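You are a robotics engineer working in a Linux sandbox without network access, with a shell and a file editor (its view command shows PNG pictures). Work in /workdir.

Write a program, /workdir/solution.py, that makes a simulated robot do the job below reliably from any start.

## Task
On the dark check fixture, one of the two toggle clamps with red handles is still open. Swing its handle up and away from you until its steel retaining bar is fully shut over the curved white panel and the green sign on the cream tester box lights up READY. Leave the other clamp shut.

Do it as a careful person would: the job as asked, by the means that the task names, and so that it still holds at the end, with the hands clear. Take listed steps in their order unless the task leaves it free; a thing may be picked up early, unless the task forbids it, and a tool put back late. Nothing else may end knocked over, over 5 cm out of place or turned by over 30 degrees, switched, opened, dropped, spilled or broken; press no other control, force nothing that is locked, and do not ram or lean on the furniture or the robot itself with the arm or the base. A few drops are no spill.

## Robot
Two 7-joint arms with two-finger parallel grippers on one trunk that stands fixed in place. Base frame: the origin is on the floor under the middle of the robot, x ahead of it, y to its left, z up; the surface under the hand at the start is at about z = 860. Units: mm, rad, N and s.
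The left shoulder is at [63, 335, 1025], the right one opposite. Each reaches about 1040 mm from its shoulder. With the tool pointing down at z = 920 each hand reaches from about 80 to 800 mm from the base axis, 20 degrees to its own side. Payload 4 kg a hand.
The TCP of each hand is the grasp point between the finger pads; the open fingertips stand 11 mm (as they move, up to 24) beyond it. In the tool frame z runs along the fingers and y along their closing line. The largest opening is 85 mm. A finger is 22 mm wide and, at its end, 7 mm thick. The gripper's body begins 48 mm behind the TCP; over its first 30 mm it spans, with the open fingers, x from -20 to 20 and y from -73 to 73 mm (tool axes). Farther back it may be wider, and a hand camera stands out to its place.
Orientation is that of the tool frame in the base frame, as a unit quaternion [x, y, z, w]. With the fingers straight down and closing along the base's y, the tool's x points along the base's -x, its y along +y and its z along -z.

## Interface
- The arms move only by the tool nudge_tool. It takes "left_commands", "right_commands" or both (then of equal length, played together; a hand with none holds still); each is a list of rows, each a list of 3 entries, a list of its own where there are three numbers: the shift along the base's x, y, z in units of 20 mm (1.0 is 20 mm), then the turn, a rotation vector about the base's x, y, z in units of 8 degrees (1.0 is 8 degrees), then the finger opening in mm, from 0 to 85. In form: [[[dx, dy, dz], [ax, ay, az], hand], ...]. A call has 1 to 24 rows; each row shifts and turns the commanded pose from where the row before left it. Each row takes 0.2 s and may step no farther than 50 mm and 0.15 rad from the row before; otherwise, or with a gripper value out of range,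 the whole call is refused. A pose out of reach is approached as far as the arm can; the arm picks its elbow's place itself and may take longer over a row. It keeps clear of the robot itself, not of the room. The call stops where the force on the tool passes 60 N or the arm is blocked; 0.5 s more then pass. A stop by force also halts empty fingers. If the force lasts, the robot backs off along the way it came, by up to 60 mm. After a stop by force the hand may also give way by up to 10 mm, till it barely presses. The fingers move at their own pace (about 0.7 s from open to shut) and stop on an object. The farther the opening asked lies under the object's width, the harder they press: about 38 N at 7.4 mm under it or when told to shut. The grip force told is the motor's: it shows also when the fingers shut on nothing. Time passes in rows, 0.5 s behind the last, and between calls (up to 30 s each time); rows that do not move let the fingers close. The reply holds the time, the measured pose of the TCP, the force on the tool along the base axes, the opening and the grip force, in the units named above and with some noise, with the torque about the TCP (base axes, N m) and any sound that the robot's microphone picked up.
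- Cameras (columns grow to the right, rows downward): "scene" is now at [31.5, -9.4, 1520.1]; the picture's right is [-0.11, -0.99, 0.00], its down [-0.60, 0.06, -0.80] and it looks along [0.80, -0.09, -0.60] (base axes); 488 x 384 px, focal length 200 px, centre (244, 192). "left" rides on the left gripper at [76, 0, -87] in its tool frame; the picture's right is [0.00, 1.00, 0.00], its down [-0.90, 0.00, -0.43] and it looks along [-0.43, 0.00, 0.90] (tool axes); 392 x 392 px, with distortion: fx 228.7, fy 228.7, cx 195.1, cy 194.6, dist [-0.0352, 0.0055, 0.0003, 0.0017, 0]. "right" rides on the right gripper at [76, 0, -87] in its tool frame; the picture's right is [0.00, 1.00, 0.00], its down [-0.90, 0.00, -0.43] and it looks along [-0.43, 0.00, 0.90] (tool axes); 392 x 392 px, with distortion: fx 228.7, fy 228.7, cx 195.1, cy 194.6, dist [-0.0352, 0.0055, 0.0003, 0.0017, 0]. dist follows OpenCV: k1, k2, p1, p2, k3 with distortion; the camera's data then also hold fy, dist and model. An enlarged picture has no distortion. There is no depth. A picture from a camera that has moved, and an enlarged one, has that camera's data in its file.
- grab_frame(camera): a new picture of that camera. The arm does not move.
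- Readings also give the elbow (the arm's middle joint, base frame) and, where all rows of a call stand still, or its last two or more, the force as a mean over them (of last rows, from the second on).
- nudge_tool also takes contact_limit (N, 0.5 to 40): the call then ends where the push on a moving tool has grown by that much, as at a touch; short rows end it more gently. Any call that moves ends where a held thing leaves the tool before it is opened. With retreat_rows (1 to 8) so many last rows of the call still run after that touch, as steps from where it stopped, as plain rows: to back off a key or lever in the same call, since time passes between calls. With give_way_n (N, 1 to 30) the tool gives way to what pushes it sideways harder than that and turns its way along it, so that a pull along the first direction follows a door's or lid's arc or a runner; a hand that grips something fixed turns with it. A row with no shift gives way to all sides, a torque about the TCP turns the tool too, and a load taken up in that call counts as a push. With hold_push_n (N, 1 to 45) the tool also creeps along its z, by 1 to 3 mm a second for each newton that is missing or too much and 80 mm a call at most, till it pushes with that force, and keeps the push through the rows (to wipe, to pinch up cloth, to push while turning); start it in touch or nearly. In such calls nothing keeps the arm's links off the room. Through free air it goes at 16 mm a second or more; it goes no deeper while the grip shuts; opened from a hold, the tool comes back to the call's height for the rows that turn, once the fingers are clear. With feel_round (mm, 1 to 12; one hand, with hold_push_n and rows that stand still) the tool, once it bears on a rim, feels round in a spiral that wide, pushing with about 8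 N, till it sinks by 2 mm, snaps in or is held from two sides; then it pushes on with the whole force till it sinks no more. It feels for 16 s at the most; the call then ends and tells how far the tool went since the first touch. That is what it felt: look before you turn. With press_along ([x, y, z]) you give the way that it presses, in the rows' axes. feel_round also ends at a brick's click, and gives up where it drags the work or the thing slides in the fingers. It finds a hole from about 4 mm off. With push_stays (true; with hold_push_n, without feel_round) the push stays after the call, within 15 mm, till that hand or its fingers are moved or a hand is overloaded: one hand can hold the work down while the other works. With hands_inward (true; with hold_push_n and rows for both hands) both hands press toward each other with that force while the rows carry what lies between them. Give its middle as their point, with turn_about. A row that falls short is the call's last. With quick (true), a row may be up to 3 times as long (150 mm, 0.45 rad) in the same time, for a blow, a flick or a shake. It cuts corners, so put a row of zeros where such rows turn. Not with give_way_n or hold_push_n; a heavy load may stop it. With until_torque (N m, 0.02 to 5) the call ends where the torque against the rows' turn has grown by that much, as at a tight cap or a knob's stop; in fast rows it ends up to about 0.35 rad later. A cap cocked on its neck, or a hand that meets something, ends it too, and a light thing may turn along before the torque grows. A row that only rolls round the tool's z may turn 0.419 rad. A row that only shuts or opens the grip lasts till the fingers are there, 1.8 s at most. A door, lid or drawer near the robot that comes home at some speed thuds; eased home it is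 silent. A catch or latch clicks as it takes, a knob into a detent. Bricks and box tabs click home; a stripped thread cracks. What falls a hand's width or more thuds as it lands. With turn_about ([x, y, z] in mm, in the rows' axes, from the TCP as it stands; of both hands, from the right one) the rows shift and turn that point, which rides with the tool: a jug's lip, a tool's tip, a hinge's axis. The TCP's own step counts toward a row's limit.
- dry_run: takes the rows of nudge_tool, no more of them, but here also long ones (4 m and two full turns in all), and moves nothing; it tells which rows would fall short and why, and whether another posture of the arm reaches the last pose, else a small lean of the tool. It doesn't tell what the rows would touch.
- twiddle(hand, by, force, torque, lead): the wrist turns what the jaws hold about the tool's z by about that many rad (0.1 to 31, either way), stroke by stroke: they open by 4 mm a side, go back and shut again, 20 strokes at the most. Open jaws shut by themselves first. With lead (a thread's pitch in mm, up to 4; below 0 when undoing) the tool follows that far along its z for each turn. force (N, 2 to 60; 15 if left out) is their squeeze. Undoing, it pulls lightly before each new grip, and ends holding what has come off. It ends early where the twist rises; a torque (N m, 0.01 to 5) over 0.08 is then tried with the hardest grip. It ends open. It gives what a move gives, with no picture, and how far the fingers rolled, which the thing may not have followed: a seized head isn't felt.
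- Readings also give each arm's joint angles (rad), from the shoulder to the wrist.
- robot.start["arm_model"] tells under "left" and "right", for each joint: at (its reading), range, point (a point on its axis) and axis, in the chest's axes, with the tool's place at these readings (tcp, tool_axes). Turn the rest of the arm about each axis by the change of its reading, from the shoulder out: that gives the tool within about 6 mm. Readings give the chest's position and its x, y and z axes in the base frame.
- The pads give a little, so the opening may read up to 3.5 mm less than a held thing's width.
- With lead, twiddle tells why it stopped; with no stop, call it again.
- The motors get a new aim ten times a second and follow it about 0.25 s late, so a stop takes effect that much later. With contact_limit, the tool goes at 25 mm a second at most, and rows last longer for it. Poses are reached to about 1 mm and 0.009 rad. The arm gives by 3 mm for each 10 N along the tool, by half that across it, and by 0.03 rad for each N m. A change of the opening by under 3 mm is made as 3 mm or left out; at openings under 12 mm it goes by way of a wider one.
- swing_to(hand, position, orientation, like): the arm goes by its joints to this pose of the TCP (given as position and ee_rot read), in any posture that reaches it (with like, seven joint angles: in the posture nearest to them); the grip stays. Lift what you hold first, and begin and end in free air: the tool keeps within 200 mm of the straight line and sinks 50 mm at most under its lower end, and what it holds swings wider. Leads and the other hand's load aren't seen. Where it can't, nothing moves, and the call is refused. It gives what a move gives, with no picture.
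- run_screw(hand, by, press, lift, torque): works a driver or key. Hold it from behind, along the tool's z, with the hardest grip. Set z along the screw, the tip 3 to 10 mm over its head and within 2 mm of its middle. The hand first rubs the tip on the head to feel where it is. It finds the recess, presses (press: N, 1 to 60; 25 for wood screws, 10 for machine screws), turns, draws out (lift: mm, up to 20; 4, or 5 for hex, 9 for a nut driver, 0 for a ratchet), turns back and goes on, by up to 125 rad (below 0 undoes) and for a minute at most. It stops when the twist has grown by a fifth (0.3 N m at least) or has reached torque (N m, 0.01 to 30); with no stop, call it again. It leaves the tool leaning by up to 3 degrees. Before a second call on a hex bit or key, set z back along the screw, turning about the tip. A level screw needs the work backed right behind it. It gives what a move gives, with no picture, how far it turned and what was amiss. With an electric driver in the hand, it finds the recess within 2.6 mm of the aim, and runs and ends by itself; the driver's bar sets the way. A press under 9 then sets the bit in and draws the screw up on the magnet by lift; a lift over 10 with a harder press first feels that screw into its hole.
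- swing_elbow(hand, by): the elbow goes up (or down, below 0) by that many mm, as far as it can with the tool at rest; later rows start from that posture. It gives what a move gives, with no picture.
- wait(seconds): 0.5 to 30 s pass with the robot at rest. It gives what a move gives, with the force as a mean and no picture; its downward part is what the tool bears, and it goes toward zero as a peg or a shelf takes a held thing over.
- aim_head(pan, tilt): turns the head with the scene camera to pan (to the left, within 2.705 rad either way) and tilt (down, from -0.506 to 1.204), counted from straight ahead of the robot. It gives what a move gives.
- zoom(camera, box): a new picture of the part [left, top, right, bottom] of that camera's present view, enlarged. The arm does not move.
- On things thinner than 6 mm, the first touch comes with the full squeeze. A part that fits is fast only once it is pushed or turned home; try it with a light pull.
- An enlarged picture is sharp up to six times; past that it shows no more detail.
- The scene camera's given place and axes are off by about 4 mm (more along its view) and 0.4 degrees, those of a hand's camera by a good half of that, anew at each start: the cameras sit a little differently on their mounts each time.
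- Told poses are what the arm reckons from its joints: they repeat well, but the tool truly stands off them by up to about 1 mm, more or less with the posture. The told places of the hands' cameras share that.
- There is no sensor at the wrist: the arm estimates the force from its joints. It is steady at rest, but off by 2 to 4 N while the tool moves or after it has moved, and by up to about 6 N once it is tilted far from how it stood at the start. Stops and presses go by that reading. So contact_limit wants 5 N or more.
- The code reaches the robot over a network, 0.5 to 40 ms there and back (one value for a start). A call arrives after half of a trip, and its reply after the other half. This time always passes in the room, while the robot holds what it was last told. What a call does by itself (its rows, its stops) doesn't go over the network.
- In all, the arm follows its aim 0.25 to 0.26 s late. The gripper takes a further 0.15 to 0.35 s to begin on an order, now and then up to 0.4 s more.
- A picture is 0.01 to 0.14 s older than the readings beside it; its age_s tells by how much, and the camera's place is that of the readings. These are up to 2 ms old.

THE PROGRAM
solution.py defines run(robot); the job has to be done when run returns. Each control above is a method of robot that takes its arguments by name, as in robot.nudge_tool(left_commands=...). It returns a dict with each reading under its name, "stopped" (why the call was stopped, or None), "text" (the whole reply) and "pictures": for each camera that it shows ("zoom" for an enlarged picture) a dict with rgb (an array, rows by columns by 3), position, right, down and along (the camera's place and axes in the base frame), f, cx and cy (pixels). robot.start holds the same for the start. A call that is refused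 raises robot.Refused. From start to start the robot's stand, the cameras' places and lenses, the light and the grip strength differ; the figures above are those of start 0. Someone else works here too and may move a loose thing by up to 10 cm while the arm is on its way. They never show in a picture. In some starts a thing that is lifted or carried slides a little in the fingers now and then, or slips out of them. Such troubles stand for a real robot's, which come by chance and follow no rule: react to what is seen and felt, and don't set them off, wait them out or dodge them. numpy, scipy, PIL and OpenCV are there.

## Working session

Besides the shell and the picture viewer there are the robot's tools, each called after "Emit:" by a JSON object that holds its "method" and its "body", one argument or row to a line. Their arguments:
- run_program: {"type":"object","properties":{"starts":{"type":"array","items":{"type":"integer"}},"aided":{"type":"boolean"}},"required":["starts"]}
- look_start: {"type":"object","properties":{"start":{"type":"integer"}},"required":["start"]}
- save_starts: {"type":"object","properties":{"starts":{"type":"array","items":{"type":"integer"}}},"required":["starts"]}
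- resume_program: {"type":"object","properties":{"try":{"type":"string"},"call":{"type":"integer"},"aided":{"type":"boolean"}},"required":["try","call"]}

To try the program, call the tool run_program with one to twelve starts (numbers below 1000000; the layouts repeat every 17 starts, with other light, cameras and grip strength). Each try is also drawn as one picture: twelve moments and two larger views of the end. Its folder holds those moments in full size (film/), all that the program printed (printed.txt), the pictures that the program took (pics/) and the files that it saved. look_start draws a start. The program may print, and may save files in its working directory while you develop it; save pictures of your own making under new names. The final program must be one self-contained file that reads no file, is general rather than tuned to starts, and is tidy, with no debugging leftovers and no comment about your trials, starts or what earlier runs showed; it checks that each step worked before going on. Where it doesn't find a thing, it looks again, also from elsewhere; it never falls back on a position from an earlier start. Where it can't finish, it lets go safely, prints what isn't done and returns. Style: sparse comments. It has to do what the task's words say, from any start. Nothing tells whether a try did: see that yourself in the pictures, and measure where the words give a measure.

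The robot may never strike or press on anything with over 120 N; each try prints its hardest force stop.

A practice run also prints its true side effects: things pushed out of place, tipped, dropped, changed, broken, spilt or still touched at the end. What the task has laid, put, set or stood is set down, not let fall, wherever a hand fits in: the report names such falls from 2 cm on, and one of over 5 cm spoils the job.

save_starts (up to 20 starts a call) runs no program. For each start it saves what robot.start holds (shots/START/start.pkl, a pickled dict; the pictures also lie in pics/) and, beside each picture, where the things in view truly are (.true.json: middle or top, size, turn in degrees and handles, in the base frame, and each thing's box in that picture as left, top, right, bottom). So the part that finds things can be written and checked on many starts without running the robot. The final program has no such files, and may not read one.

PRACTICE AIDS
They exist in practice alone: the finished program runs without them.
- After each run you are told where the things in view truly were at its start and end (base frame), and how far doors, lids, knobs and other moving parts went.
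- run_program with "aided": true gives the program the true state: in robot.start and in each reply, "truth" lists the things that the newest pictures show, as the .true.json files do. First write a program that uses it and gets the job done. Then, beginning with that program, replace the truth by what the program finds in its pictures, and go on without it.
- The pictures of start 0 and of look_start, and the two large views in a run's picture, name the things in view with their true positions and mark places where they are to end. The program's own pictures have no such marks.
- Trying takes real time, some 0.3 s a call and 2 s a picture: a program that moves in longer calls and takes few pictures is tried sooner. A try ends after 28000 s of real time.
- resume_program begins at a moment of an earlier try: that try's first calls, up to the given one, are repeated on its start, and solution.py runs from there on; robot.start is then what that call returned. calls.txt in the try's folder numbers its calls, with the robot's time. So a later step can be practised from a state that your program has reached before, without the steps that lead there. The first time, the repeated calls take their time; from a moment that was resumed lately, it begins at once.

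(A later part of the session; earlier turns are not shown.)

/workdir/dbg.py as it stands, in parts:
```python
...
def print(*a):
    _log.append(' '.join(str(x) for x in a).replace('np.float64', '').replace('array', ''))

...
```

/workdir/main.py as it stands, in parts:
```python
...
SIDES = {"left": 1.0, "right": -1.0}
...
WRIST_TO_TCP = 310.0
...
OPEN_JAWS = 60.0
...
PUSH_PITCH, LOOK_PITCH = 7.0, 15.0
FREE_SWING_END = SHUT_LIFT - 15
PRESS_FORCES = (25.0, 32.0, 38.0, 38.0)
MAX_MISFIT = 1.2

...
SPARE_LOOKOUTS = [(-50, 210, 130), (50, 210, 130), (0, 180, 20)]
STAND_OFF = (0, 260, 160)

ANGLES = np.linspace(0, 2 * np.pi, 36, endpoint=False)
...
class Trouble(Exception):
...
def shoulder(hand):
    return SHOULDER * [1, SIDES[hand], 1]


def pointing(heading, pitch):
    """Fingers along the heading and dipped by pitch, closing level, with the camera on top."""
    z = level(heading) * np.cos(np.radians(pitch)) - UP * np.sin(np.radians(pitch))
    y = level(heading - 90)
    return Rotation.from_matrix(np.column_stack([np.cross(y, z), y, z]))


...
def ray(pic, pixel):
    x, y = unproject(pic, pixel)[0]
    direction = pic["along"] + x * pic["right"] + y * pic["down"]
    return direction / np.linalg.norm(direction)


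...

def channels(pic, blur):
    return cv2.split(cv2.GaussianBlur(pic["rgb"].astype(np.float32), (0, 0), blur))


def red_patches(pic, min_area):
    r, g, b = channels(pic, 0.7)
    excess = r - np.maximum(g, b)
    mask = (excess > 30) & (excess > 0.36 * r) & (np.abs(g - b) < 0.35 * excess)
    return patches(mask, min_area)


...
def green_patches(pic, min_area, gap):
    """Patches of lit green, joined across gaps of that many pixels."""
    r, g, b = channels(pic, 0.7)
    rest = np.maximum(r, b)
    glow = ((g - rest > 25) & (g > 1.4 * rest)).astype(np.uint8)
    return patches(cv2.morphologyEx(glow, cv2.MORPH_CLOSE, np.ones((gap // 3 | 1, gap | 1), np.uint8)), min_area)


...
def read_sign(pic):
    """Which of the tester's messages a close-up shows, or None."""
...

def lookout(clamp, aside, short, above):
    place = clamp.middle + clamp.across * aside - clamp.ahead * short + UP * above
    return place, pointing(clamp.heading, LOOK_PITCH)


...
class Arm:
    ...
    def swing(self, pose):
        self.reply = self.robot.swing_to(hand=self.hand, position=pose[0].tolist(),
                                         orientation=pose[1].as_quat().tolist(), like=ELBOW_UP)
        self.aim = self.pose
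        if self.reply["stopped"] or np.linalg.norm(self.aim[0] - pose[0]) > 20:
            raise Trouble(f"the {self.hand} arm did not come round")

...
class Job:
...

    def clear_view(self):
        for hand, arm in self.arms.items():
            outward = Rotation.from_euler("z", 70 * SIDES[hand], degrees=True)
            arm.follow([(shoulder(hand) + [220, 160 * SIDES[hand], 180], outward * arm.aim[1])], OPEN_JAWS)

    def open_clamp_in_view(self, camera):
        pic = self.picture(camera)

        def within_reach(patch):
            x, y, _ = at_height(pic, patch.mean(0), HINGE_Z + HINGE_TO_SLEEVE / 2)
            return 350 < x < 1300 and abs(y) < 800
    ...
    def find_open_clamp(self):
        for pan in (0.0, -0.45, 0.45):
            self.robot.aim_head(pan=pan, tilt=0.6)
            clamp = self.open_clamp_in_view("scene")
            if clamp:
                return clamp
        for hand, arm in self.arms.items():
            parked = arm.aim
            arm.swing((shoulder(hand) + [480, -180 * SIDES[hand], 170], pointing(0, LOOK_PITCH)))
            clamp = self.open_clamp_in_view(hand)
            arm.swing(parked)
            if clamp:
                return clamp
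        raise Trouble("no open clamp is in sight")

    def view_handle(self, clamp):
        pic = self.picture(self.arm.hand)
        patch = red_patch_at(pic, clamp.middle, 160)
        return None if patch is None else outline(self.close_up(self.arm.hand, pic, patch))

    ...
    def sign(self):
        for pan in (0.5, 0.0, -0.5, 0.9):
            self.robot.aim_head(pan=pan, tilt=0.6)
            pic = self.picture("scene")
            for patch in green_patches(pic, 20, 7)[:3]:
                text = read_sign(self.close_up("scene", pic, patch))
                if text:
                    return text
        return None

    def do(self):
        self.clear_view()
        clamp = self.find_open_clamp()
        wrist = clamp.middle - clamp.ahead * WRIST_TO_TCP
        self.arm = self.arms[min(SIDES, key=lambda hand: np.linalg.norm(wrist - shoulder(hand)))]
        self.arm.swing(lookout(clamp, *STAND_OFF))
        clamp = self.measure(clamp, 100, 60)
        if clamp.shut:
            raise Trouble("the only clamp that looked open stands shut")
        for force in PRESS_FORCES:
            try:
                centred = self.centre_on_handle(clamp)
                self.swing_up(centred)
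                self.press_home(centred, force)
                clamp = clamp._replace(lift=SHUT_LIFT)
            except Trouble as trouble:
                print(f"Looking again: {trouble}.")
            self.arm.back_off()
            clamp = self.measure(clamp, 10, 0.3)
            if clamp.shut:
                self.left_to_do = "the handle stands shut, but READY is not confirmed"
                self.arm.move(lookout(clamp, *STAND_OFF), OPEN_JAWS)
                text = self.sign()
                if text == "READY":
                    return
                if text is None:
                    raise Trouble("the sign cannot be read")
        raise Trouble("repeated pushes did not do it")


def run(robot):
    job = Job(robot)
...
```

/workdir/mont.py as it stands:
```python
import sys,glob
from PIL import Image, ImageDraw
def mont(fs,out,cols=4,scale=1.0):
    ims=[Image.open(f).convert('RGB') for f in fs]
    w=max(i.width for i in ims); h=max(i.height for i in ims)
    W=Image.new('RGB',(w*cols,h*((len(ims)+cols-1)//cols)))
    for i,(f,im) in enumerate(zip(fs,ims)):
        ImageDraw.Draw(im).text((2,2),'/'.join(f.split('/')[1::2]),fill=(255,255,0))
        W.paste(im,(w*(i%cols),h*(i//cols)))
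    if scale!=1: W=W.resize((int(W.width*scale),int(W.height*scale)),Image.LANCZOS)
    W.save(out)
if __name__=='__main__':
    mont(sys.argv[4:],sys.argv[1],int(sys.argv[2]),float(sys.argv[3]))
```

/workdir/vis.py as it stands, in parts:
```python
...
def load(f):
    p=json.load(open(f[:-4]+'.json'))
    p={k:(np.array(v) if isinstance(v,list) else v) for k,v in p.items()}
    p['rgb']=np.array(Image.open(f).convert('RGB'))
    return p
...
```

View /workdir/pics/m0.png

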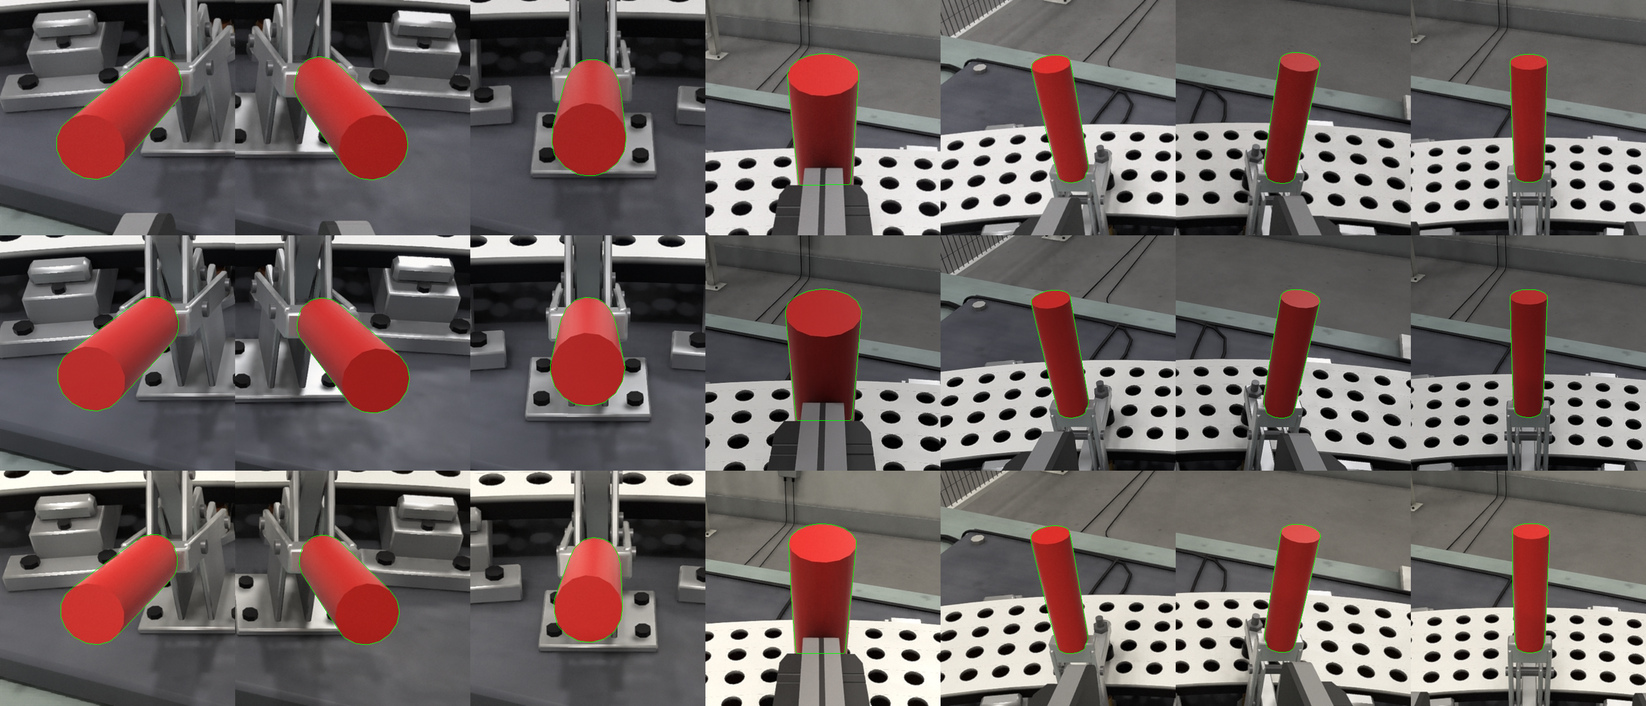

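```bash
cd /workdir; python3 - <<'EOF'
s=open('main.py').read()
def rep(a,b):
    global s
    assert s.count(a)==1,a
    s=s.replace(a,b)
rep('''    r, g, b = channels(pic, 0.7)
    rest = np.maximum(r, b)
    glow = ((g - rest > 25) & (g > 1.4 * rest)).astype(np.uint8)
''','''    r, g, b = (plane / max(np.median(plane), 1.0) for plane in channels(pic))
    rest = np.maximum(r, b)
    glow = ((g - rest > 0.13) & (g > 1.25 * rest)).astype(np.uint8)
''')
rep('''def channels(pic, blur):
    return cv2.split(cv2.GaussianBlur(pic["rgb"].astype(np.float32), (0, 0), blur))''','''def channels(pic):
    return cv2.split(cv2.GaussianBlur(pic["rgb"].astype(np.float32), (0, 0), 0.7))''')
s=s.replace('channels(pic, 0.7)','channels(pic)')
rep('MAX_MISFIT = 1.2','MAX_MISFIT = 1.8')
rep('green_patches(pic, 20, 7)[:3]','green_patches(pic, 20, 7)[:4]')
open('main.py','w').write(s)
EOF
cat > stress2.py <<'EOF'
import glob,numpy as np, cv2, main as M
from vis import load
rng=np.random.default_rng(1)
def spoil(p,g,blur,noise):
    a=p['rgb'].astype(np.float32)*g
    if blur: a=cv2.GaussianBlur(a,(0,0),blur)
    return dict(p,rgb=np.clip(a+rng.normal(0,noise,a.shape),0,255).astype(np.uint8))
conds={'plain':([1]*3,0,0),'dark':([.55]*3,0,4),'bright':([1.4]*3,0,2),'warm':([1.15,1,.82],0,2),'cold':([.85,1,1.18],0,2),'green':([.88,1.12,.9],0,2),'blur':([1]*3,1.0,6)}
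data=[(load(sorted(glob.glob(d+'/pics/*zoom.png'))[-1]),load(sorted(glob.glob(d+'/pics/*scene.png'))[-1])) for d in sorted(glob.glob('runs/008_start*'))]
neg=[load(f'runs/006_start{i}/pics/006_zoom.png') for i in range(3)]
for name,(g,b,n) in conds.items():
    out=[]
    for z,w in data:
        want=M.ray(z,[244,192]); w2=spoil(w,np.array(g),b,n)
        gp=M.green_patches(w2,20,7)
        k=[i for i,q in enumerate(gp) if np.linalg.norm(M.ray(w,q.mean(0))-want)<0.05]
        out.append(((k[0],len(gp[k[0]])) if k else None,(M.read_sign(spoil(z,np.array(g),b,n)) or '-')[0]))
    print(name,' '.join(f'{a}{t}' for a,t in out),[M.read_sign(spoil(z,np.array(g),b,n)) for z in neg])
EOF
python3 stress2.py
```

```text
plain (0, 216)R (0, 414)R (0, 256)R (0, 216)R (0, 334)R (0, 345)R (0, 288)R (0, 356)R (0, 220)R (0, 177)R (0, 210)R (0, 342)R ['CLAMPS OPEN', 'CLAMPS OPEN', 'CLAMPS OPEN']
dark (0, 227)R (0, 414)R (0, 252)R (0, 210)R (0, 295)R (0, 346)R (0, 296)R (0, 350)R (0, 215)R (0, 152)R (0, 228)R (0, 348)R ['CLAMPS OPEN', 'CLAMPS OPEN', 'CLAMPS OPEN']
bright (0, 151)R (0, 388)R (0, 207)R (0, 188)R (0, 298)R (0, 345)R (0, 283)R (0, 343)R (0, 209)R (0, 110)R (0, 183)R (0, 309)R ['CLAMPS OPEN', 'CLAMPS OPEN', 'CLAMPS OPEN']
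warm (0, 223)R (0, 413)R (0, 253)R (0, 214)R (0, 332)R (0, 346)R (0, 291)R (0, 351)R (0, 219)R (0, 175)R (0, 219)R (0, 339)R ['CLAMPS OPEN', 'CLAMPS OPEN', 'CLAMPS OPEN']
cold (0, 225)R (0, 414)R (0, 261)R (0, 223)R (0, 335)R (0, 344)R (0, 296)R (0, 357)R (0, 218)R (0, 191)R (0, 229)R (0, 340)R ['CLAMPS OPEN', 'CLAMPS OPEN', 'CLAMPS OPEN']
green (0, 190)R (0, 413)R (0, 250)R (0, 179)R (0, 301)R (0, 348)R (0, 283)R (0, 347)R (0, 216)R (0, 165)R (0, 194)R (0, 342)R ['CLAMPS OPEN', 'CLAMPS OPEN', 'CLAMPS OPEN']
blur (0, 111)R (0, 398)R (0, 209)R (0, 211)R (0, 296)R (0, 353)R (0, 293)R (0, 360)R (0, 214)R (0, 201)R (0, 192)R (0, 336)R ['CLAMPS OPEN', 'CLAMPS OPEN', 'CLAMPS OPEN']
```

```bash
cd /workdir; cat > faults.py <<'EOF'

_run2 = run
def run(robot):
    global PRESS_FORCES, FREE_SWING_END
    key = {345.0: 'weak', 356.4: 'blind', 429.7: 'left', 349.8: 'miss', 333.1: 'half'}[round(robot.start['left_position'][0], 1)]
    print('Looking at fault', key)
    once = [True]
    if key == 'weak':
        PRESS_FORCES = (8.0, 25.0, 32.0)
    if key == 'blind':
        f = Job.open_clamp_in_view
        Job.open_clamp_in_view = lambda self, c: None if c in ('scene', 'left') and (f(self, c) or True) else f(self, c)
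    if key == 'left':
        g = Job.__init__
        f = Job.find_open_clamp
        def find(self):
            c = f(self)
            self.arms['right'] = self.arms['left']
            return c
        Job.find_open_clamp = find
    if key == 'miss':
        f = Job.centre_on_handle
        def centre(self, c):
            c = f(self, c)
            if once:
                once.pop()
                return c._replace(hinge=c.hinge + 40 * c.across)
            return c
        Job.centre_on_handle = centre
    if key == 'half':
        f = Arm.follow
        def follow(self, poses, jaws, **o):
            if len(poses) == 24 and once:
                once.pop()
                f(self, poses[:15], jaws, **o)
                self.aim = self.pose
                return 'fake stop'
            return f(self, poses, jaws, **o)
        Arm.follow = follow
    _run2(robot)
EOF
cat main.py dbg.py faults.py > solution.py
```

```text
(no output)
```

Emit:
{"method": "run_program", "body": {
  "starts": [0,1,2,9,11],
  "aided": true
}}

```text
start 0: the program ran to its end; ended at 101 s after 98 calls; force stops 0; side effects: none; picture: runs/009_start0/film.png
truly, at the start (base frame, mm): first toggle clamp middle [839.0, -76.0, 958.0], turned to 70.0 degrees (shut 0.0, open 70.0)
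truly, at the end (base frame, mm): first toggle clamp middle [929.0, -47.0, 1017.0], turned to -0.0 degrees (shut 0.0, open 70.0); first toggle clamp link middle [925.0, -48.0, 960.0], turned to -0.0 degrees (shut 0.0, open 75.0); first toggle clamp arm middle [955.0, -38.0, 943.0], turned to 0.0 degrees (shut 0.0, open 104.0); second toggle clamp middle [925.0, -423.0, 1017.0], turned to -0.0 degrees (shut 0.0, open 70.0); left-hand grille panel middle [997.0, -230.0, 913.0], turned -90.0 degrees
truly, parts that move: first toggle clamp turns from 0 (shut) to 70 (open) degrees: 70 at the start, -0 to 70 on the way, -0 at the end; first toggle clamp arm turns from 0 (shut) to 104 (open) degrees: 103.9 at the start, 0 to 103.9 on the way, 0 at the end; first toggle clamp link turns from 0 (shut) to 75 (open) degrees: 74.9 at the start, -0 to 74.9 on the way, -0 at the end; second toggle clamp turns from 0 (shut) to 70 (open) degrees: -0 at the start, -0 to -0 on the way, -0 at the end; green check button slides from 0 (shut) to 4 (open) mm: -0 at the start, -0 to -0 on the way, -0 at the end
Looking at fault weak
Done: the clamp is shut and the sign reads READY.

start 1: the program ran to its end; ended at 118 s after 87 calls; force stops 0; side effects: none; picture: runs/009_start1/film.png
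truly, at the start (base frame, mm): first toggle clamp middle [789.0, -26.0, 958.0], turned to 70.0 degrees (shut 0.0, open 70.0)
truly, at the end (base frame, mm): first toggle clamp middle [879.0, 3.0, 1017.0], turned to -0.0 degrees (shut 0.0, open 70.0); first toggle clamp link middle [875.0, 2.0, 960.0], turned to -0.0 degrees (shut 0.0, open 75.0); first toggle clamp arm middle [905.0, 12.0, 943.0], turned to 0.0 degrees (shut 0.0, open 104.0); second toggle clamp middle [875.0, -373.0, 1017.0], turned to -0.0 degrees (shut 0.0, open 70.0)
truly, parts that move: first toggle clamp turns from 0 (shut) to 70 (open) degrees: 70 at the start, -0 to 70 on the way, -0 at the end; green check button slides from 0 (shut) to 4 (open) mm: -0 at the start, -0 to -0 on the way, -0 at the end; first toggle clamp arm turns from 0 (shut) to 104 (open) degrees: 103.9 at the start, -0.1 to 103.9 on the way, 0 at the end; first toggle clamp link turns from 0 (shut) to 75 (open) degrees: 74.9 at the start, -0 to 74.9 on the way, -0 at the end; test programme switch turns from 0 (shut) to 90 (open) degrees: 0 at the start, 0 to 0 on the way, 0 at the end; second toggle clamp turns from 0 (shut) to 70 (open) degrees: -0 at the start, -0 to -0 on the way, -0 at the end; second toggle clamp link turns from 0 (shut) to 75 (open) degrees: -0 at the start, -0 to -0 on the way, -0 at the end; second toggle clamp arm turns from 0 (shut) to 104 (open) degrees: 0 at the start, 0 to 0 on the way, 0 at the end
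Looking at fault blind
Done: the clamp is shut and the sign reads READY.

start 2: the program ran to its end; ended at 9 s after 10 calls; force stops 0; side effects: none; picture: runs/009_start2/film.png
truly, at the start (base frame, mm): first toggle clamp middle [789.0, 24.0, 958.0], turned to 70.0 degrees (shut 0.0, open 70.0); green check button middle [670.0, 465.0, 935.0], slid to -0.0 (shut 0.0, open 4.0)
truly, at the end (base frame, mm): first toggle clamp middle [789.0, 24.0, 958.0], turned to 70.0 degrees (shut 0.0, open 70.0)
truly, parts that move: first toggle clamp turns from 0 (shut) to 70 (open) degrees: 70 at the start, 70 to 70 on the way, 70 at the end; green check button slides from 0 (shut) to 4 (open) mm: -0 at the start, -0 to -0 on the way, -0 at the end
Looking at fault left
Not done: the open clamp is not shut (it found no way there; nothing moved).

start 9: the program ran to its end; ended at 96 s after 87 calls; force stops 0; side effects: none; picture: runs/009_start9/film.png
truly, at the start (base frame, mm): first toggle clamp middle [839.0, -76.0, 958.0], turned to 70.0 degrees (shut 0.0, open 70.0)
truly, at the end (base frame, mm): first toggle clamp middle [929.0, -47.0, 1017.0], turned to -0.0 degrees (shut 0.0, open 70.0); first toggle clamp link middle [925.0, -48.0, 960.0], turned to -0.0 degrees (shut 0.0, open 75.0); first toggle clamp arm middle [955.0, -38.0, 943.0], turned to 0.0 degrees (shut 0.0, open 104.0); second toggle clamp middle [925.0, -423.0, 1017.0], turned to -0.0 degrees (shut 0.0, open 70.0); left-hand grille panel middle [997.0, -230.0, 913.0], turned -90.0 degrees
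truly, parts that move: first toggle clamp turns from 0 (shut) to 70 (open) degrees: 70 at the start, -0 to 70 on the way, -0 at the end; first toggle clamp arm turns from 0 (shut) to 104 (open) degrees: 103.9 at the start, -0.1 to 103.9 on the way, 0 at the end; first toggle clamp link turns from 0 (shut) to 75 (open) degrees: 74.9 at the start, -0 to 74.9 on the way, -0 at the end; second toggle clamp turns from 0 (shut) to 70 (open) degrees: -0 at the start, -0 to -0 on the way, -0 at the end; second toggle clamp arm turns from 0 (shut) to 104 (open) degrees: 0 at the start, 0 to 0 on the way, 0 at the end; second toggle clamp link turns from 0 (shut) to 75 (open) degrees: -0 at the start, -0 to -0 on the way, -0 at the end; green check button slides from 0 (shut) to 4 (open) mm: -0 at the start, -0 to -0 on the way, -0 at the end
Looking at fault miss
Looking again: the handle did not follow the fingertips.
Done: the clamp is shut and the sign reads READY.

start 11: the program ran to its end; ended at 93 s after 87 calls; force stops 0; side effects: none; picture: runs/009_start11/film.png
truly, at the start (base frame, mm): first toggle clamp middle [789.0, 24.0, 958.0], turned to 70.0 degrees (shut 0.0, open 70.0)
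truly, at the end (base frame, mm): first toggle clamp middle [879.0, 53.0, 1017.0], turned to -0.0 degrees (shut 0.0, open 70.0); first toggle clamp link middle [875.0, 52.0, 960.0], turned to -0.0 degrees (shut 0.0, open 75.0); first toggle clamp arm middle [905.0, 62.0, 943.0], turned to 0.0 degrees (shut 0.0, open 104.0); second toggle clamp middle [875.0, -323.0, 1017.0], turned to -0.0 degrees (shut 0.0, open 70.0); left-hand grille panel middle [947.0, -130.0, 913.0], turned -90.0 degrees
truly, parts that move: first toggle clamp turns from 0 (shut) to 70 (open) degrees: 70 at the start, -0 to 70 on the way, -0 at the end; first toggle clamp arm turns from 0 (shut) to 104 (open) degrees: 103.9 at the start, -0.1 to 103.9 on the way, 0 at the end; first toggle clamp link turns from 0 (shut) to 75 (open) degrees: 74.9 at the start, -0 to 74.9 on the way, -0 at the end; second toggle clamp turns from 0 (shut) to 70 (open) degrees: -0 at the start, -0 to -0 on the way, -0 at the end; second toggle clamp arm turns from 0 (shut) to 104 (open) degrees: 0 at the start, 0 to 0 on the way, 0 at the end
Looking at fault half
Looking again: the handle did not swing freely: fake stop.
Done: the clamp is shut and the sign reads READY.
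```

```bash
cd /workdir; python3 - <<'EOF'
s=open('main.py').read()
def rep(a,b):
    global s
    assert s.count(a)==1,a
    s=s.replace(a,b)
rep('''STAND_OFF = (0, 260, 160)
''','''STAND_OFFS = [(0, 230, 150), (0, 160, 150), (-100, 170, 200), (100, 170, 200)]
''')
rep('''        wrist = clamp.middle - clamp.ahead * WRIST_TO_TCP
        self.arm = self.arms[min(SIDES, key=lambda hand: np.linalg.norm(wrist - shoulder(hand)))]
        self.arm.swing(lookout(clamp, *STAND_OFF))
''','''        stand_off = self.come_round(clamp)
''')
rep('''lookout(clamp, *STAND_OFF), OPEN_JAWS)''','''lookout(clamp, *stand_off), OPEN_JAWS)''')
rep('''    def view_handle(self''','''    def come_round(self, clamp):
        """Swing the better placed arm in line with the handle; returns the stand-off that it took."""
        wrist = clamp.middle - clamp.ahead * WRIST_TO_TCP
        for hand in sorted(SIDES, key=lambda hand: np.linalg.norm(wrist - shoulder(hand))):
            for stand_off in STAND_OFFS:
                with suppress(self.robot.Refused):
                    self.arms[hand].swing(lookout(clamp, *stand_off))
                    self.arm = self.arms[hand]
                    return stand_off
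        raise Trouble("neither arm can get to the clamp")

    def view_handle(self''')
a=s.index('        for hand, arm in self.arms.items():\n            parked'); b=s.index('        raise Trouble("no open clamp is in sight")')
s=s[:a]+'''        for hand, arm in self.arms.items():
            parked = arm.aim
            with suppress(self.robot.Refused):
                arm.swing((shoulder(hand) + [480, -180 * SIDES[hand], 170], pointing(0, LOOK_PITCH)))
                clamp = self.open_clamp_in_view(hand)
                arm.swing(parked)
            if clamp:
                return clamp
'''+s[b:]
open('main.py','w').write(s)
EOF
grep -E "^(cand|survey|offset|Look|Done)" runs/009_start0/log.txt runs/009_start1/log.txt runs/009_start11/log.txt -h | cut -c1-140; cat main.py dbg.py faults.py > solution.py
```

```text
Looking at fault weak
cand Clamp(hinge=([ 927.1, -411.9,  931. ]), heading=(-12.84334827836272), lift=(89.79223053788363)) 0.321314802225552
cand Clamp(hinge=([ 471. ,  385.1, 1162.4]), heading=(43.35761684474863), lift=(30.960313915497274)) 0.686751596773057
cand Clamp(hinge=([927.5, -40.6, 933.5]), heading=(18.072900868770322), lift=(21.669003609965433)) 0.29864910760314234
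survey Clamp(hinge=([927.8, -47.6, 919.4]), heading=(18.019186606076325), lift=(22.445059850957666)) 0.13394615547824693
offset 1.8103364686783703
survey Clamp(hinge=([927.8, -47.3, 917.8]), heading=(18.023310142800227), lift=(86.0350509190712)) 0.3053498364555744
offset 1.180669644920553
survey Clamp(hinge=([925.6, -48.4, 919.3]), heading=(18.022937881512973), lift=(93.49470423138042)) 0.25797064457577584
Done: the clamp is shut and the sign reads READY.
Looking at fault blind
cand Clamp(hinge=([ 869.8, -365.5,  924.3]), heading=(-21.445712734223104), lift=(89.31886296627322)) 0.28049565148251254
cand Clamp(hinge=([ 437.2,  410.5, 1162. ]), heading=(47.30892180501253), lift=(31.209207071313536)) 0.6344907478836141
cand Clamp(hinge=([869.4,   4. , 928.5]), heading=(17.642512344637193), lift=(22.451849379342462)) 0.251008794370884
cand Clamp(hinge=([ 871.4, -368.8,  927.5]), heading=(-2.0614348475486013), lift=(89.16027859366686)) 0.256904343629331
cand Clamp(hinge=([875.7,   0.5, 928.1]), heading=(17.589385344580887), lift=(21.864458692234404)) 0.20584911918473753
cand Clamp(hinge=([ 863.8, -360.5,  924.8]), heading=(-29.792870248778726), lift=(87.67468552469882)) 0.2885445169848021
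cand Clamp(hinge=([861.4,   6.5, 928.5]), heading=(17.069442855775893), lift=(23.153786719135212)) 0.21258715385255428
cand Clamp(hinge=([ 439.2,  433. , 1154.2]), heading=(45.57136874250516), lift=(32.02334064222367)) 0.6978584453260237
cand Clamp(hinge=([867.8,   3.3, 927.2]), heading=(15.168846452584939), lift=(24.38191634862466)) 0.18955815748271065
cand Clamp(hinge=([ 869.4, -367.5,  924.8]), heading=(-50.42245462870919), lift=(88.80451615834329)) 0.21696201218980712
cand Clamp(hinge=([840.3,  -5.5, 909.8]), heading=(20.48760503077517), lift=(45.222800691586166)) 0.5514205389450493
survey Clamp(hinge=([871.8,   4.6, 921.9]), heading=(18.10239240170067), lift=(22.585421368334586)) 0.31645399107291194
offset -3.1275707164618263
survey Clamp(hinge=([870.3,   3.9, 921.4]), heading=(18.080711324156027), lift=(93.60114283915318)) 0.3510301440619892
Done: the clamp is shut and the sign reads READY.
Looking at fault half
cand Clamp(hinge=([ 864.5, -326.9,  937.8]), heading=(-60.50029006909664), lift=(89.21119173485559)) 0.29863510351569056
cand Clamp(hinge=([ 427.6,  431.5, 1168.8]), heading=(49.3560309997943), lift=(30.367381710731244)) 0.6806207240741845
cand Clamp(hinge=([882.6,  46. , 925.2]), heading=(18.01438959205992), lift=(21.841416215301887)) 0.2419868980360631
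survey Clamp(hinge=([878.3,  53. , 919.8]), heading=(18.264350192514947), lift=(22.660389661277538)) 0.25656725245328665
offset 0.05379291304785705
Looking again: the handle did not swing freely: fake stop.
survey Clamp(hinge=([877.9,  52.9, 919. ]), heading=(18.22579647067048), lift=(55.547039682744604)) 0.5064486387869305
offset -0.22536802979859086
survey Clamp(hinge=([876.6,  52. , 919.7]), heading=(18.22895176179351), lift=(93.85395840484962)) 0.24389134663983633
Done: the clamp is shut and the sign reads READY.
```

Emit:
{"method": "run_program", "body": {
  "starts": [2],
  "aided": true
}}

```text
start 2: the program ran to its end; ended at 79 s after 83 calls; force stops 0; side effects: none; picture: runs/010_start2/film.png
truly, at the start (base frame, mm): first toggle clamp middle [789.0, 24.0, 958.0], turned to 70.0 degrees (shut 0.0, open 70.0); green check button middle [670.0, 465.0, 935.0], slid to -0.0 (shut 0.0, open 4.0)
truly, at the end (base frame, mm): first toggle clamp middle [879.0, 53.0, 1017.0], turned to -0.0 degrees (shut 0.0, open 70.0); first toggle clamp link middle [875.0, 52.0, 960.0], turned to -0.0 degrees (shut 0.0, open 75.0); first toggle clamp arm middle [905.0, 62.0, 943.0], turned to 0.0 degrees (shut 0.0, open 104.0); left-hand grille panel middle [947.0, -130.0, 913.0], turned -90.0 degrees
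truly, parts that move: first toggle clamp turns from 0 (shut) to 70 (open) degrees: 70 at the start, -0 to 70 on the way, -0 at the end; green check button slides from 0 (shut) to 4 (open) mm: -0 at the start, -0 to -0 on the way, -0 at the end; first toggle clamp arm turns from 0 (shut) to 104 (open) degrees: 103.9 at the start, -0.1 to 103.9 on the way, 0 at the end; first toggle clamp link turns from 0 (shut) to 75 (open) degrees: 74.9 at the start, -0 to 74.9 on the way, -0 at the end; second toggle clamp turns from 0 (shut) to 70 (open) degrees: -0 at the start, -0 to -0 on the way, -0 at the end; second toggle clamp link turns from 0 (shut) to 75 (open) degrees: -0 at the start, -0 to -0 on the way, -0 at the end; second toggle clamp arm turns from 0 (shut) to 104 (open) degrees: 0 at the start, 0 to 0 on the way, 0 at the end
Looking at fault left
Not done: the handle stands shut, but READY is not confirmed (the sign cannot be read).
```

```bash
cd /workdir; python3 mont.py pics/m0.png 4 0.7 $(ls runs/010_start2/pics/*scene.png | tail -4); grep -E "swing|nudge l" runs/010_start2/log.txt | sed -n '1,6p;$p' | cut -c1-170
```

```text
  2.7 nudge l 11  [282.9, 495.2, 1205.0] F [-1.1, 0.4, -0.5] w 60.5 0.1 q [-0.63, -0.07, 0.01, 1.41, 0.0, 1.8, 2.56] [70.0]  
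  18.3 swing l 0  [605.4, -34.8, 1124.6] F [-2.3, 0.3, -0.4] w 60.5 0.0 q [0.56, 0.85, -0.95, 1.43, -1.23, -1.77, 1.15] [70.0]  
  19.6 nudge l 4  [638.6, -108.3, 1043.7] F [-3.2, 0.1, 0.5] w 60.5 0.0 q [0.71, 1.08, -0.85, 1.16, -1.13, -1.73, 1.16] [70.0]  
  21.2 nudge l 5  [592.9, 34.8, 1043.6] F [-2.4, -0.8, 0.5] w 60.5 0.2 q [0.46, 0.85, -0.88, 1.77, -1.24, -1.74, 0.83] [70.0]  
  22.4 nudge l 3  [614.3, -31.8, 1017.4] F [-2.0, 0.6, -0.6] w 60.5 0.1 q [0.59, 0.98, -0.83, 1.52, -1.2, -1.74, 0.92] [70.0]  
  23.7 nudge l 3  [698.0, -8.1, 978.2] F [-2.6, -0.1, -0.1] w 60.5 0.1 q [0.54, 1.12, -0.68, 1.44, -0.98, -1.66, 0.85] [70.0]  
  78.9 nudge l 3  [656.4, -20.7, 1207.0] F [-1.6, -0.1, -0.9] w 60.5 0.1 q [0.54, 0.74, -0.85, 1.22, -1.3, -1.6, 1.38] [-0.0]  
```

View /workdir/pics/m0.png

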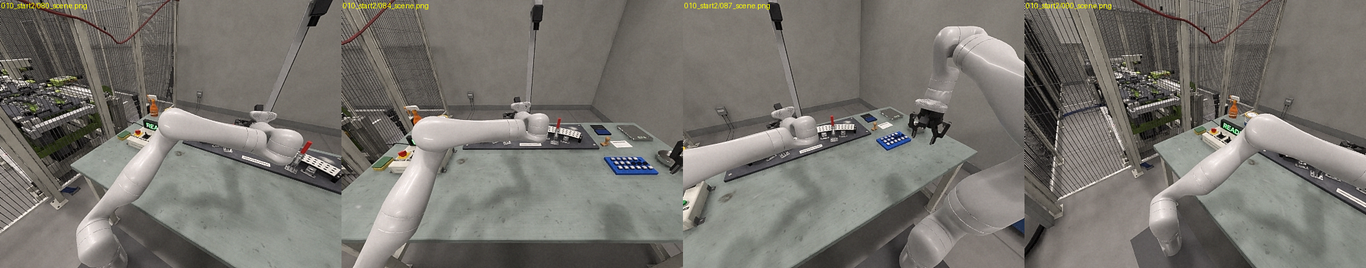

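```bash
cd /workdir; python3 - <<'EOF'
s=open('main.py').read()
def rep(a,b):
    global s
    assert s.count(a)==1,a
    s=s.replace(a,b)
rep('''def lookout(clamp''','''def parked(hand):
    """Fingers down, out to the hand's own side, where the arm hides nothing from the head."""
    side = SIDES[hand]
    return shoulder(hand) + [220, 160 * side, 180], pointing(180 + 70 * side, 90)


def lookout(clamp''')
rep('''    def clear_view(self):
        for hand, arm in self.arms.items():
            outward = Rotation.from_euler("z", 70 * SIDES[hand], degrees=True)
            arm.follow([(shoulder(hand) + [220, 160 * SIDES[hand], 180], outward * arm.aim[1])], OPEN_JAWS)

''','')
rep('''        self.clear_view()
''','''        for hand, arm in self.arms.items():
            arm.follow([parked(hand)], OPEN_JAWS)
''')
rep('''            parked = arm.aim
''','')
rep('arm.swing(parked)','arm.swing(parked(hand))')
rep('''                text = self.sign()
                if text == "READY":
                    return
                if text is None:
                    raise Trouble("the sign cannot be read")
''','''                text = self.sign()
                if text is None:
                    self.arm.swing(parked(self.arm.hand))
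                    text = self.sign()
                    if text != "READY":
                        raise Trouble(f"the sign shows {text or 'nothing legible'}")
                if text == "READY":
                    return
''')
open('main.py','w').write(s)
EOF
python3 -c "
import main as M
from scipy.spatial.transform import Rotation as R
for h,s in M.SIDES.items(): print((M.parked(h)[1]*(R.from_euler('z',70*s,degrees=True)*R.from_quat([0,1,0,0])).inv()).magnitude())"
grep -v '#DBG' main.py > final.py; sed -n '1,45p;/^# ---- Motion/,$p' final.py; cat main.py dbg.py faults.py > solution.py
```

```text
2.3033281579698506e-16
3.3864873283885093e-16
"""Shut the open toggle clamp on the check fixture and confirm READY on the tester's sign."""
from contextlib import suppress
from typing import NamedTuple

import cv2
import numpy as np
from scipy.optimize import least_squares
from scipy.spatial.transform import Rotation

UP = np.array([0.0, 0.0, 1.0])
SIDES = {"left": 1.0, "right": -1.0}
SHOULDER = np.array([63.0, 335.0, 1025.0])
WRIST_TO_TCP = 310.0
ELBOW_UP = [0.0, 0.3, 0.0, 2.0, 0.0, -0.6, 0.0]
BENCH_Z = 860.0

# Build of a clamp, in mm and degrees; a handle's lift is its angle above level.
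SLEEVE_LENGTH, SLEEVE_RADIUS = 75.5, 10.0
HINGE_TO_SLEEVE = 117.5
HINGE_Z = BENCH_Z + 60.0
SHUT_LIFT = 93.0

OPEN_JAWS = 60.0
TIP_EDGE = np.array([11.0, 0.0, 24.0])  # upper edge of the shut fingertips, in the tool frame
TOUCH_RADIUS = 128.0
PUSH_PITCH, LOOK_PITCH = 7.0, 15.0
FREE_SWING_END = SHUT_LIFT - 15
PRESS_FORCES = (25.0, 32.0, 38.0, 38.0)
MAX_MISFIT = 1.8

# Places of the hand for a look at the handle: to its left, short of it, above it.
LOOKOUTS = [(-80, 150, 70), (70, 150, 70), (0, 150, 45)]
SPARE_LOOKOUTS = [(-50, 210, 130), (50, 210, 130), (0, 180, 20)]
STAND_OFFS = [(0, 230, 150), (0, 160, 150), (-100, 170, 200), (100, 170, 200)]

ANGLES = np.linspace(0, 2 * np.pi, 36, endpoint=False)
COMPASS = np.column_stack([np.cos(ANGLES), np.sin(ANGLES)])


class Trouble(Exception):
    pass


class View(NamedTuple):
    pic: dict
# ---- Motion

def parked(hand):
    """Fingers down, out to the hand's own side, where the arm hides nothing from the head."""
    side = SIDES[hand]
    return shoulder(hand) + [220, 160 * side, 180], pointing(180 + 70 * side, 90)


def lookout(clamp, aside, short, above):
    place = clamp.middle + clamp.across * aside - clamp.ahead * short + UP * above
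    return place, pointing(clamp.heading, LOOK_PITCH)


def push_pose(clamp, lift, short=0.0):
    """The pose in which the shut fingertips bear on the handle from behind at that lift."""
    rotation = pointing(clamp.heading, PUSH_PITCH)
    touch = clamp.point(TOUCH_RADIUS, lift) - SLEEVE_RADIUS * clamp.tangent(lift)
    return touch - rotation.apply(TIP_EDGE + [0, 0, short]), rotation


class Arm:
    def __init__(self, robot, hand):
        self.robot, self.hand = robot, hand
        self.reply = robot.start
        self.aim = self.pose

    def reading(self, name):
        return np.array(self.reply[f"{self.hand}_{name}"], float)

    @property
    def pose(self):
        return self.reading("position"), Rotation.from_quat(self.reading("ee_rot"))

    def follow(self, poses, jaws, **options):
        """Pass through the poses; returns what kept the hand from the last one, or None."""
        rows = []
        for position, rotation in poses:
            shift, turn = position - self.aim[0], (rotation * self.aim[1].inv()).as_rotvec(degrees=True)
            steps = int(max(np.linalg.norm(shift) / 35, np.linalg.norm(turn) / 7)) + 1
            rows += [[(shift / steps / 20).tolist(), (turn / steps / 8).tolist(), jaws]] * steps
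            self.aim = position, rotation
        hindrance = None
        for first in range(0, len(rows), 24):
            self.reply = self.robot.nudge_tool(**{f"{self.hand}_commands": rows[first:first + 24]}, **options)
            hindrance = self.reply["stopped"]
            if hindrance:
                break
        if not hindrance and np.linalg.norm(self.pose[0] - self.aim[0]) > 20:
            hindrance = "the pose is out of reach"
        if hindrance:
            self.aim = self.pose
        return hindrance

    def move(self, pose, jaws, **options):
        """A move that ends in free air."""
        hindrance = self.follow([pose], jaws, **options)
        self.aim = self.pose
        if hindrance:
            raise Trouble(f"the {self.hand} hand did not get through: {hindrance}")

    def set_jaws(self, jaws):
        self.follow([self.aim], jaws)

    def swing(self, pose):
        self.reply = self.robot.swing_to(hand=self.hand, position=pose[0].tolist(),
                                         orientation=pose[1].as_quat().tolist(), like=ELBOW_UP)
        self.aim = self.pose
        if self.reply["stopped"] or np.linalg.norm(self.aim[0] - pose[0]) > 20:
            raise Trouble(f"the {self.hand} arm did not come round")

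    def back_off(self):
        """Release whatever the jaws hold, then draw straight back."""
        jaws = 0.0
        if self.reading("width") > 8:
            jaws = OPEN_JAWS
            self.set_jaws(jaws)
        position, rotation = self.aim
        self.follow([(position - rotation.apply([0, 0, 80]), rotation)], jaws)
        self.aim = self.pose


# ---- The job

class Job:
    def __init__(self, robot):
        self.robot = robot
        self.arms = {hand: Arm(robot, hand) for hand in SIDES}
        self.arm = None
        self.left_to_do = "the open clamp is not shut"

    def picture(self, camera):
        return self.robot.grab_frame(camera=camera)["pictures"][camera]

    def close_up(self, camera, pic, patch):
        size = np.array(pic["rgb"].shape[1::-1], float)
        low, high = patch.min(0), patch.max(0) + 1
        half = size / 2 * np.clip(1.8 * ((high - low) / size).max(), 1 / 6, 0.9)
        centre = np.clip((low + high) / 2, half, size - half)
        box = np.rint(np.r_[centre - half, centre + half]).astype(int).tolist()
        return self.robot.zoom(camera=camera, box=box)["pictures"]["zoom"]

    def open_clamp_in_view(self, camera):
        pic = self.picture(camera)

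        def within_reach(patch):
            x, y, _ = at_height(pic, patch.mean(0), HINGE_Z + HINGE_TO_SLEEVE / 2)
            return 350 < x < 1300 and abs(y) < 800

        fits = []
        for patch in [patch for patch in red_patches(pic, 4) if within_reach(patch)][:8]:
            view = outline(self.close_up(camera, pic, patch))
            if view:
                clamp, misfit = guess_clamp(view)
                if misfit < MAX_MISFIT and abs(clamp.hinge[2] - HINGE_Z) < 70 and clamp.lift < FREE_SWING_END:
                    fits.append((clamp, misfit))
        return best_of(fits)[0] if fits else None

    def find_open_clamp(self):
        for pan in (0.0, -0.45, 0.45):
            self.robot.aim_head(pan=pan, tilt=0.6)
            clamp = self.open_clamp_in_view("scene")
            if clamp:
                return clamp
        for hand, arm in self.arms.items():
            with suppress(self.robot.Refused):
                arm.swing((shoulder(hand) + [480, -180 * SIDES[hand], 170], pointing(0, LOOK_PITCH)))
                clamp = self.open_clamp_in_view(hand)
                arm.swing(parked(hand))
            if clamp:
                return clamp
        raise Trouble("no open clamp is in sight")

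    def come_round(self, clamp):
        """Swing the better placed arm in line with the handle; returns the stand-off that it took."""
        wrist = clamp.middle - clamp.ahead * WRIST_TO_TCP
        for hand in sorted(SIDES, key=lambda hand: np.linalg.norm(wrist - shoulder(hand))):
            for stand_off in STAND_OFFS:
                with suppress(self.robot.Refused):
                    self.arms[hand].swing(lookout(clamp, *stand_off))
                    self.arm = self.arms[hand]
                    return stand_off
        raise Trouble("neither arm can get to the clamp")

    def view_handle(self, clamp):
        pic = self.picture(self.arm.hand)
        patch = red_patch_at(pic, clamp.middle, 160)
        return None if patch is None else outline(self.close_up(self.arm.hand, pic, patch))

    def measure(self, clamp, hinge_sd, heading_sd):
        """Where the handle stands now, from several sides."""
        for spots in (LOOKOUTS, SPARE_LOOKOUTS):
            views = []
            for spot in spots:
                self.arm.move(lookout(clamp, *spot), OPEN_JAWS)
                views.append(self.view_handle(clamp))
            views = [view for view in views if view]
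            if len(views) >= 2:
                found, misfit = best_of(fit_clamp(views, clamp._replace(lift=lift), hinge_sd, heading_sd, 60)
                                        for lift in (25, 60, SHUT_LIFT))
                if misfit < MAX_MISFIT:
                    return found
        raise Trouble("the hand's camera cannot make out the handle")

    def centre_on_handle(self, clamp):
        """Pinch the sleeve once: that confirms it is there and gives the plane in which it swings."""
        arm = self.arm
        hold, rotation = clamp.point(TOUCH_RADIUS), pointing(clamp.heading, PUSH_PITCH)
        arm.move((hold - rotation.apply([0, 0, 70]), rotation), OPEN_JAWS)
        arm.move((hold, rotation), OPEN_JAWS, contact_limit=15)
        arm.set_jaws(0.0)
        if abs(arm.reading("width") - 2 * SLEEVE_RADIUS) > 5:
            raise Trouble("the handle is not between the fingers")
        offset = (arm.pose[0] - clamp.hinge) @ clamp.across
        arm.back_off()
        return clamp._replace(hinge=clamp.hinge + offset * clamp.across)

    def swing_up(self, clamp):
        """Bring the shut fingertips behind the handle and carry it along its arc, short of the dead centre."""
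        arm = self.arm
        start = min(clamp.lift - 8, FREE_SWING_END)
        arm.move(push_pose(clamp, start, short=55), 0.0)
        arm.set_jaws(0.0)
        arm.move(push_pose(clamp, start), 0.0, contact_limit=15)
        arc = [push_pose(clamp, lift) for lift in np.linspace(start, FREE_SWING_END, 24)]
        hindrance = arm.follow(arc, 0.0, contact_limit=20)
        if hindrance:
            raise Trouble(f"the handle did not swing freely: {hindrance}")
        above_fingers = clamp.point(TOUCH_RADIUS + 12, max(clamp.lift, FREE_SWING_END))
        if red_patch_at(self.picture(arm.hand), above_fingers, 25) is None:
            raise Trouble("the handle did not follow the fingertips")

    def press_home(self, clamp, force):
        """Push on in small steps, over the toggle's dead centre, until the handle bears on its stop."""
        arm = self.arm
        at_rest = arm.reading("wrist_force")
        for lift in np.arange(FREE_SWING_END, SHUT_LIFT + 15, 0.75):
            hindrance = arm.follow([push_pose(clamp, lift)], 0.0)
            if hindrance:
                raise Trouble(f"the push was cut short: {hindrance}")
            push = (at_rest - arm.reading("wrist_force")) @ clamp.tangent(lift)
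            if push > force:
                return
        raise Trouble("the fingertips met no stop")

    def sign(self):
        for pan in (0.5, 0.0, -0.5, 0.9):
            self.robot.aim_head(pan=pan, tilt=0.6)
            pic = self.picture("scene")
            for patch in green_patches(pic, 20, 7)[:4]:
                text = read_sign(self.close_up("scene", pic, patch))
                if text:
                    return text
        return None

    def do(self):
        for hand, arm in self.arms.items():
            arm.follow([parked(hand)], OPEN_JAWS)
        clamp = self.find_open_clamp()
        stand_off = self.come_round(clamp)
        clamp = self.measure(clamp, 100, 60)
        if clamp.shut:
            raise Trouble("the only clamp that looked open stands shut")
        for force in PRESS_FORCES:
            try:
                centred = self.centre_on_handle(clamp)
                self.swing_up(centred)
                self.press_home(centred, force)
                clamp = clamp._replace(lift=SHUT_LIFT)
            except Trouble as trouble:
                print(f"Looking again: {trouble}.")
            self.arm.back_off()
            clamp = self.measure(clamp, 10, 0.3)
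            if clamp.shut:
                self.left_to_do = "the handle stands shut, but READY is not confirmed"
                self.arm.move(lookout(clamp, *stand_off), OPEN_JAWS)
                text = self.sign()
                if text is None:
                    self.arm.swing(parked(self.arm.hand))
                    text = self.sign()
                    if text != "READY":
                        raise Trouble(f"the sign shows {text or 'nothing legible'}")
                if text == "READY":
                    return
        raise Trouble("repeated pushes did not do it")


def run(robot):
    job = Job(robot)
    try:
        job.do()
        print("Done: the clamp is shut and the sign reads READY.")
    except (Trouble, robot.Refused) as trouble:
        if job.arm:
            with suppress(robot.Refused):
                job.arm.back_off()
        print(f"Not done: {job.left_to_do} ({trouble}).")
```

Emit:
{"method": "run_program", "body": {
  "starts": [2],
  "aided": true
}}

```text
start 2: the program ran to its end; ended at 91 s after 85 calls; force stops 0; side effects: none; picture: runs/011_start2/film.png
truly, at the start (base frame, mm): first toggle clamp middle [789.0, 24.0, 958.0], turned to 70.0 degrees (shut 0.0, open 70.0); green check button middle [670.0, 465.0, 935.0], slid to -0.0 (shut 0.0, open 4.0)
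truly, at the end (base frame, mm): first toggle clamp middle [879.0, 53.0, 1017.0], turned to -0.0 degrees (shut 0.0, open 70.0)
truly, parts that move: first toggle clamp turns from 0 (shut) to 70 (open) degrees: 70 at the start, -0 to 70 on the way, -0 at the end; green check button slides from 0 (shut) to 4 (open) mm: -0 at the start, -0 to -0 on the way, -0 at the end; first toggle clamp arm turns from 0 (shut) to 104 (open) degrees: 103.9 at the start, -0.1 to 103.9 on the way, 0 at the end; first toggle clamp link turns from 0 (shut) to 75 (open) degrees: 74.9 at the start, -0 to 74.9 on the way, -0 at the end; second toggle clamp turns from 0 (shut) to 70 (open) degrees: -0 at the start, -0 to -0 on the way, -0 at the end; second toggle clamp link turns from 0 (shut) to 75 (open) degrees: -0 at the start, -0 to -0 on the way, -0 at the end; second toggle clamp arm turns from 0 (shut) to 104 (open) degrees: 0 at the start, 0 to 0 on the way, 0 at the end
Looking at fault left
Done: the clamp is shut and the sign reads READY.
```

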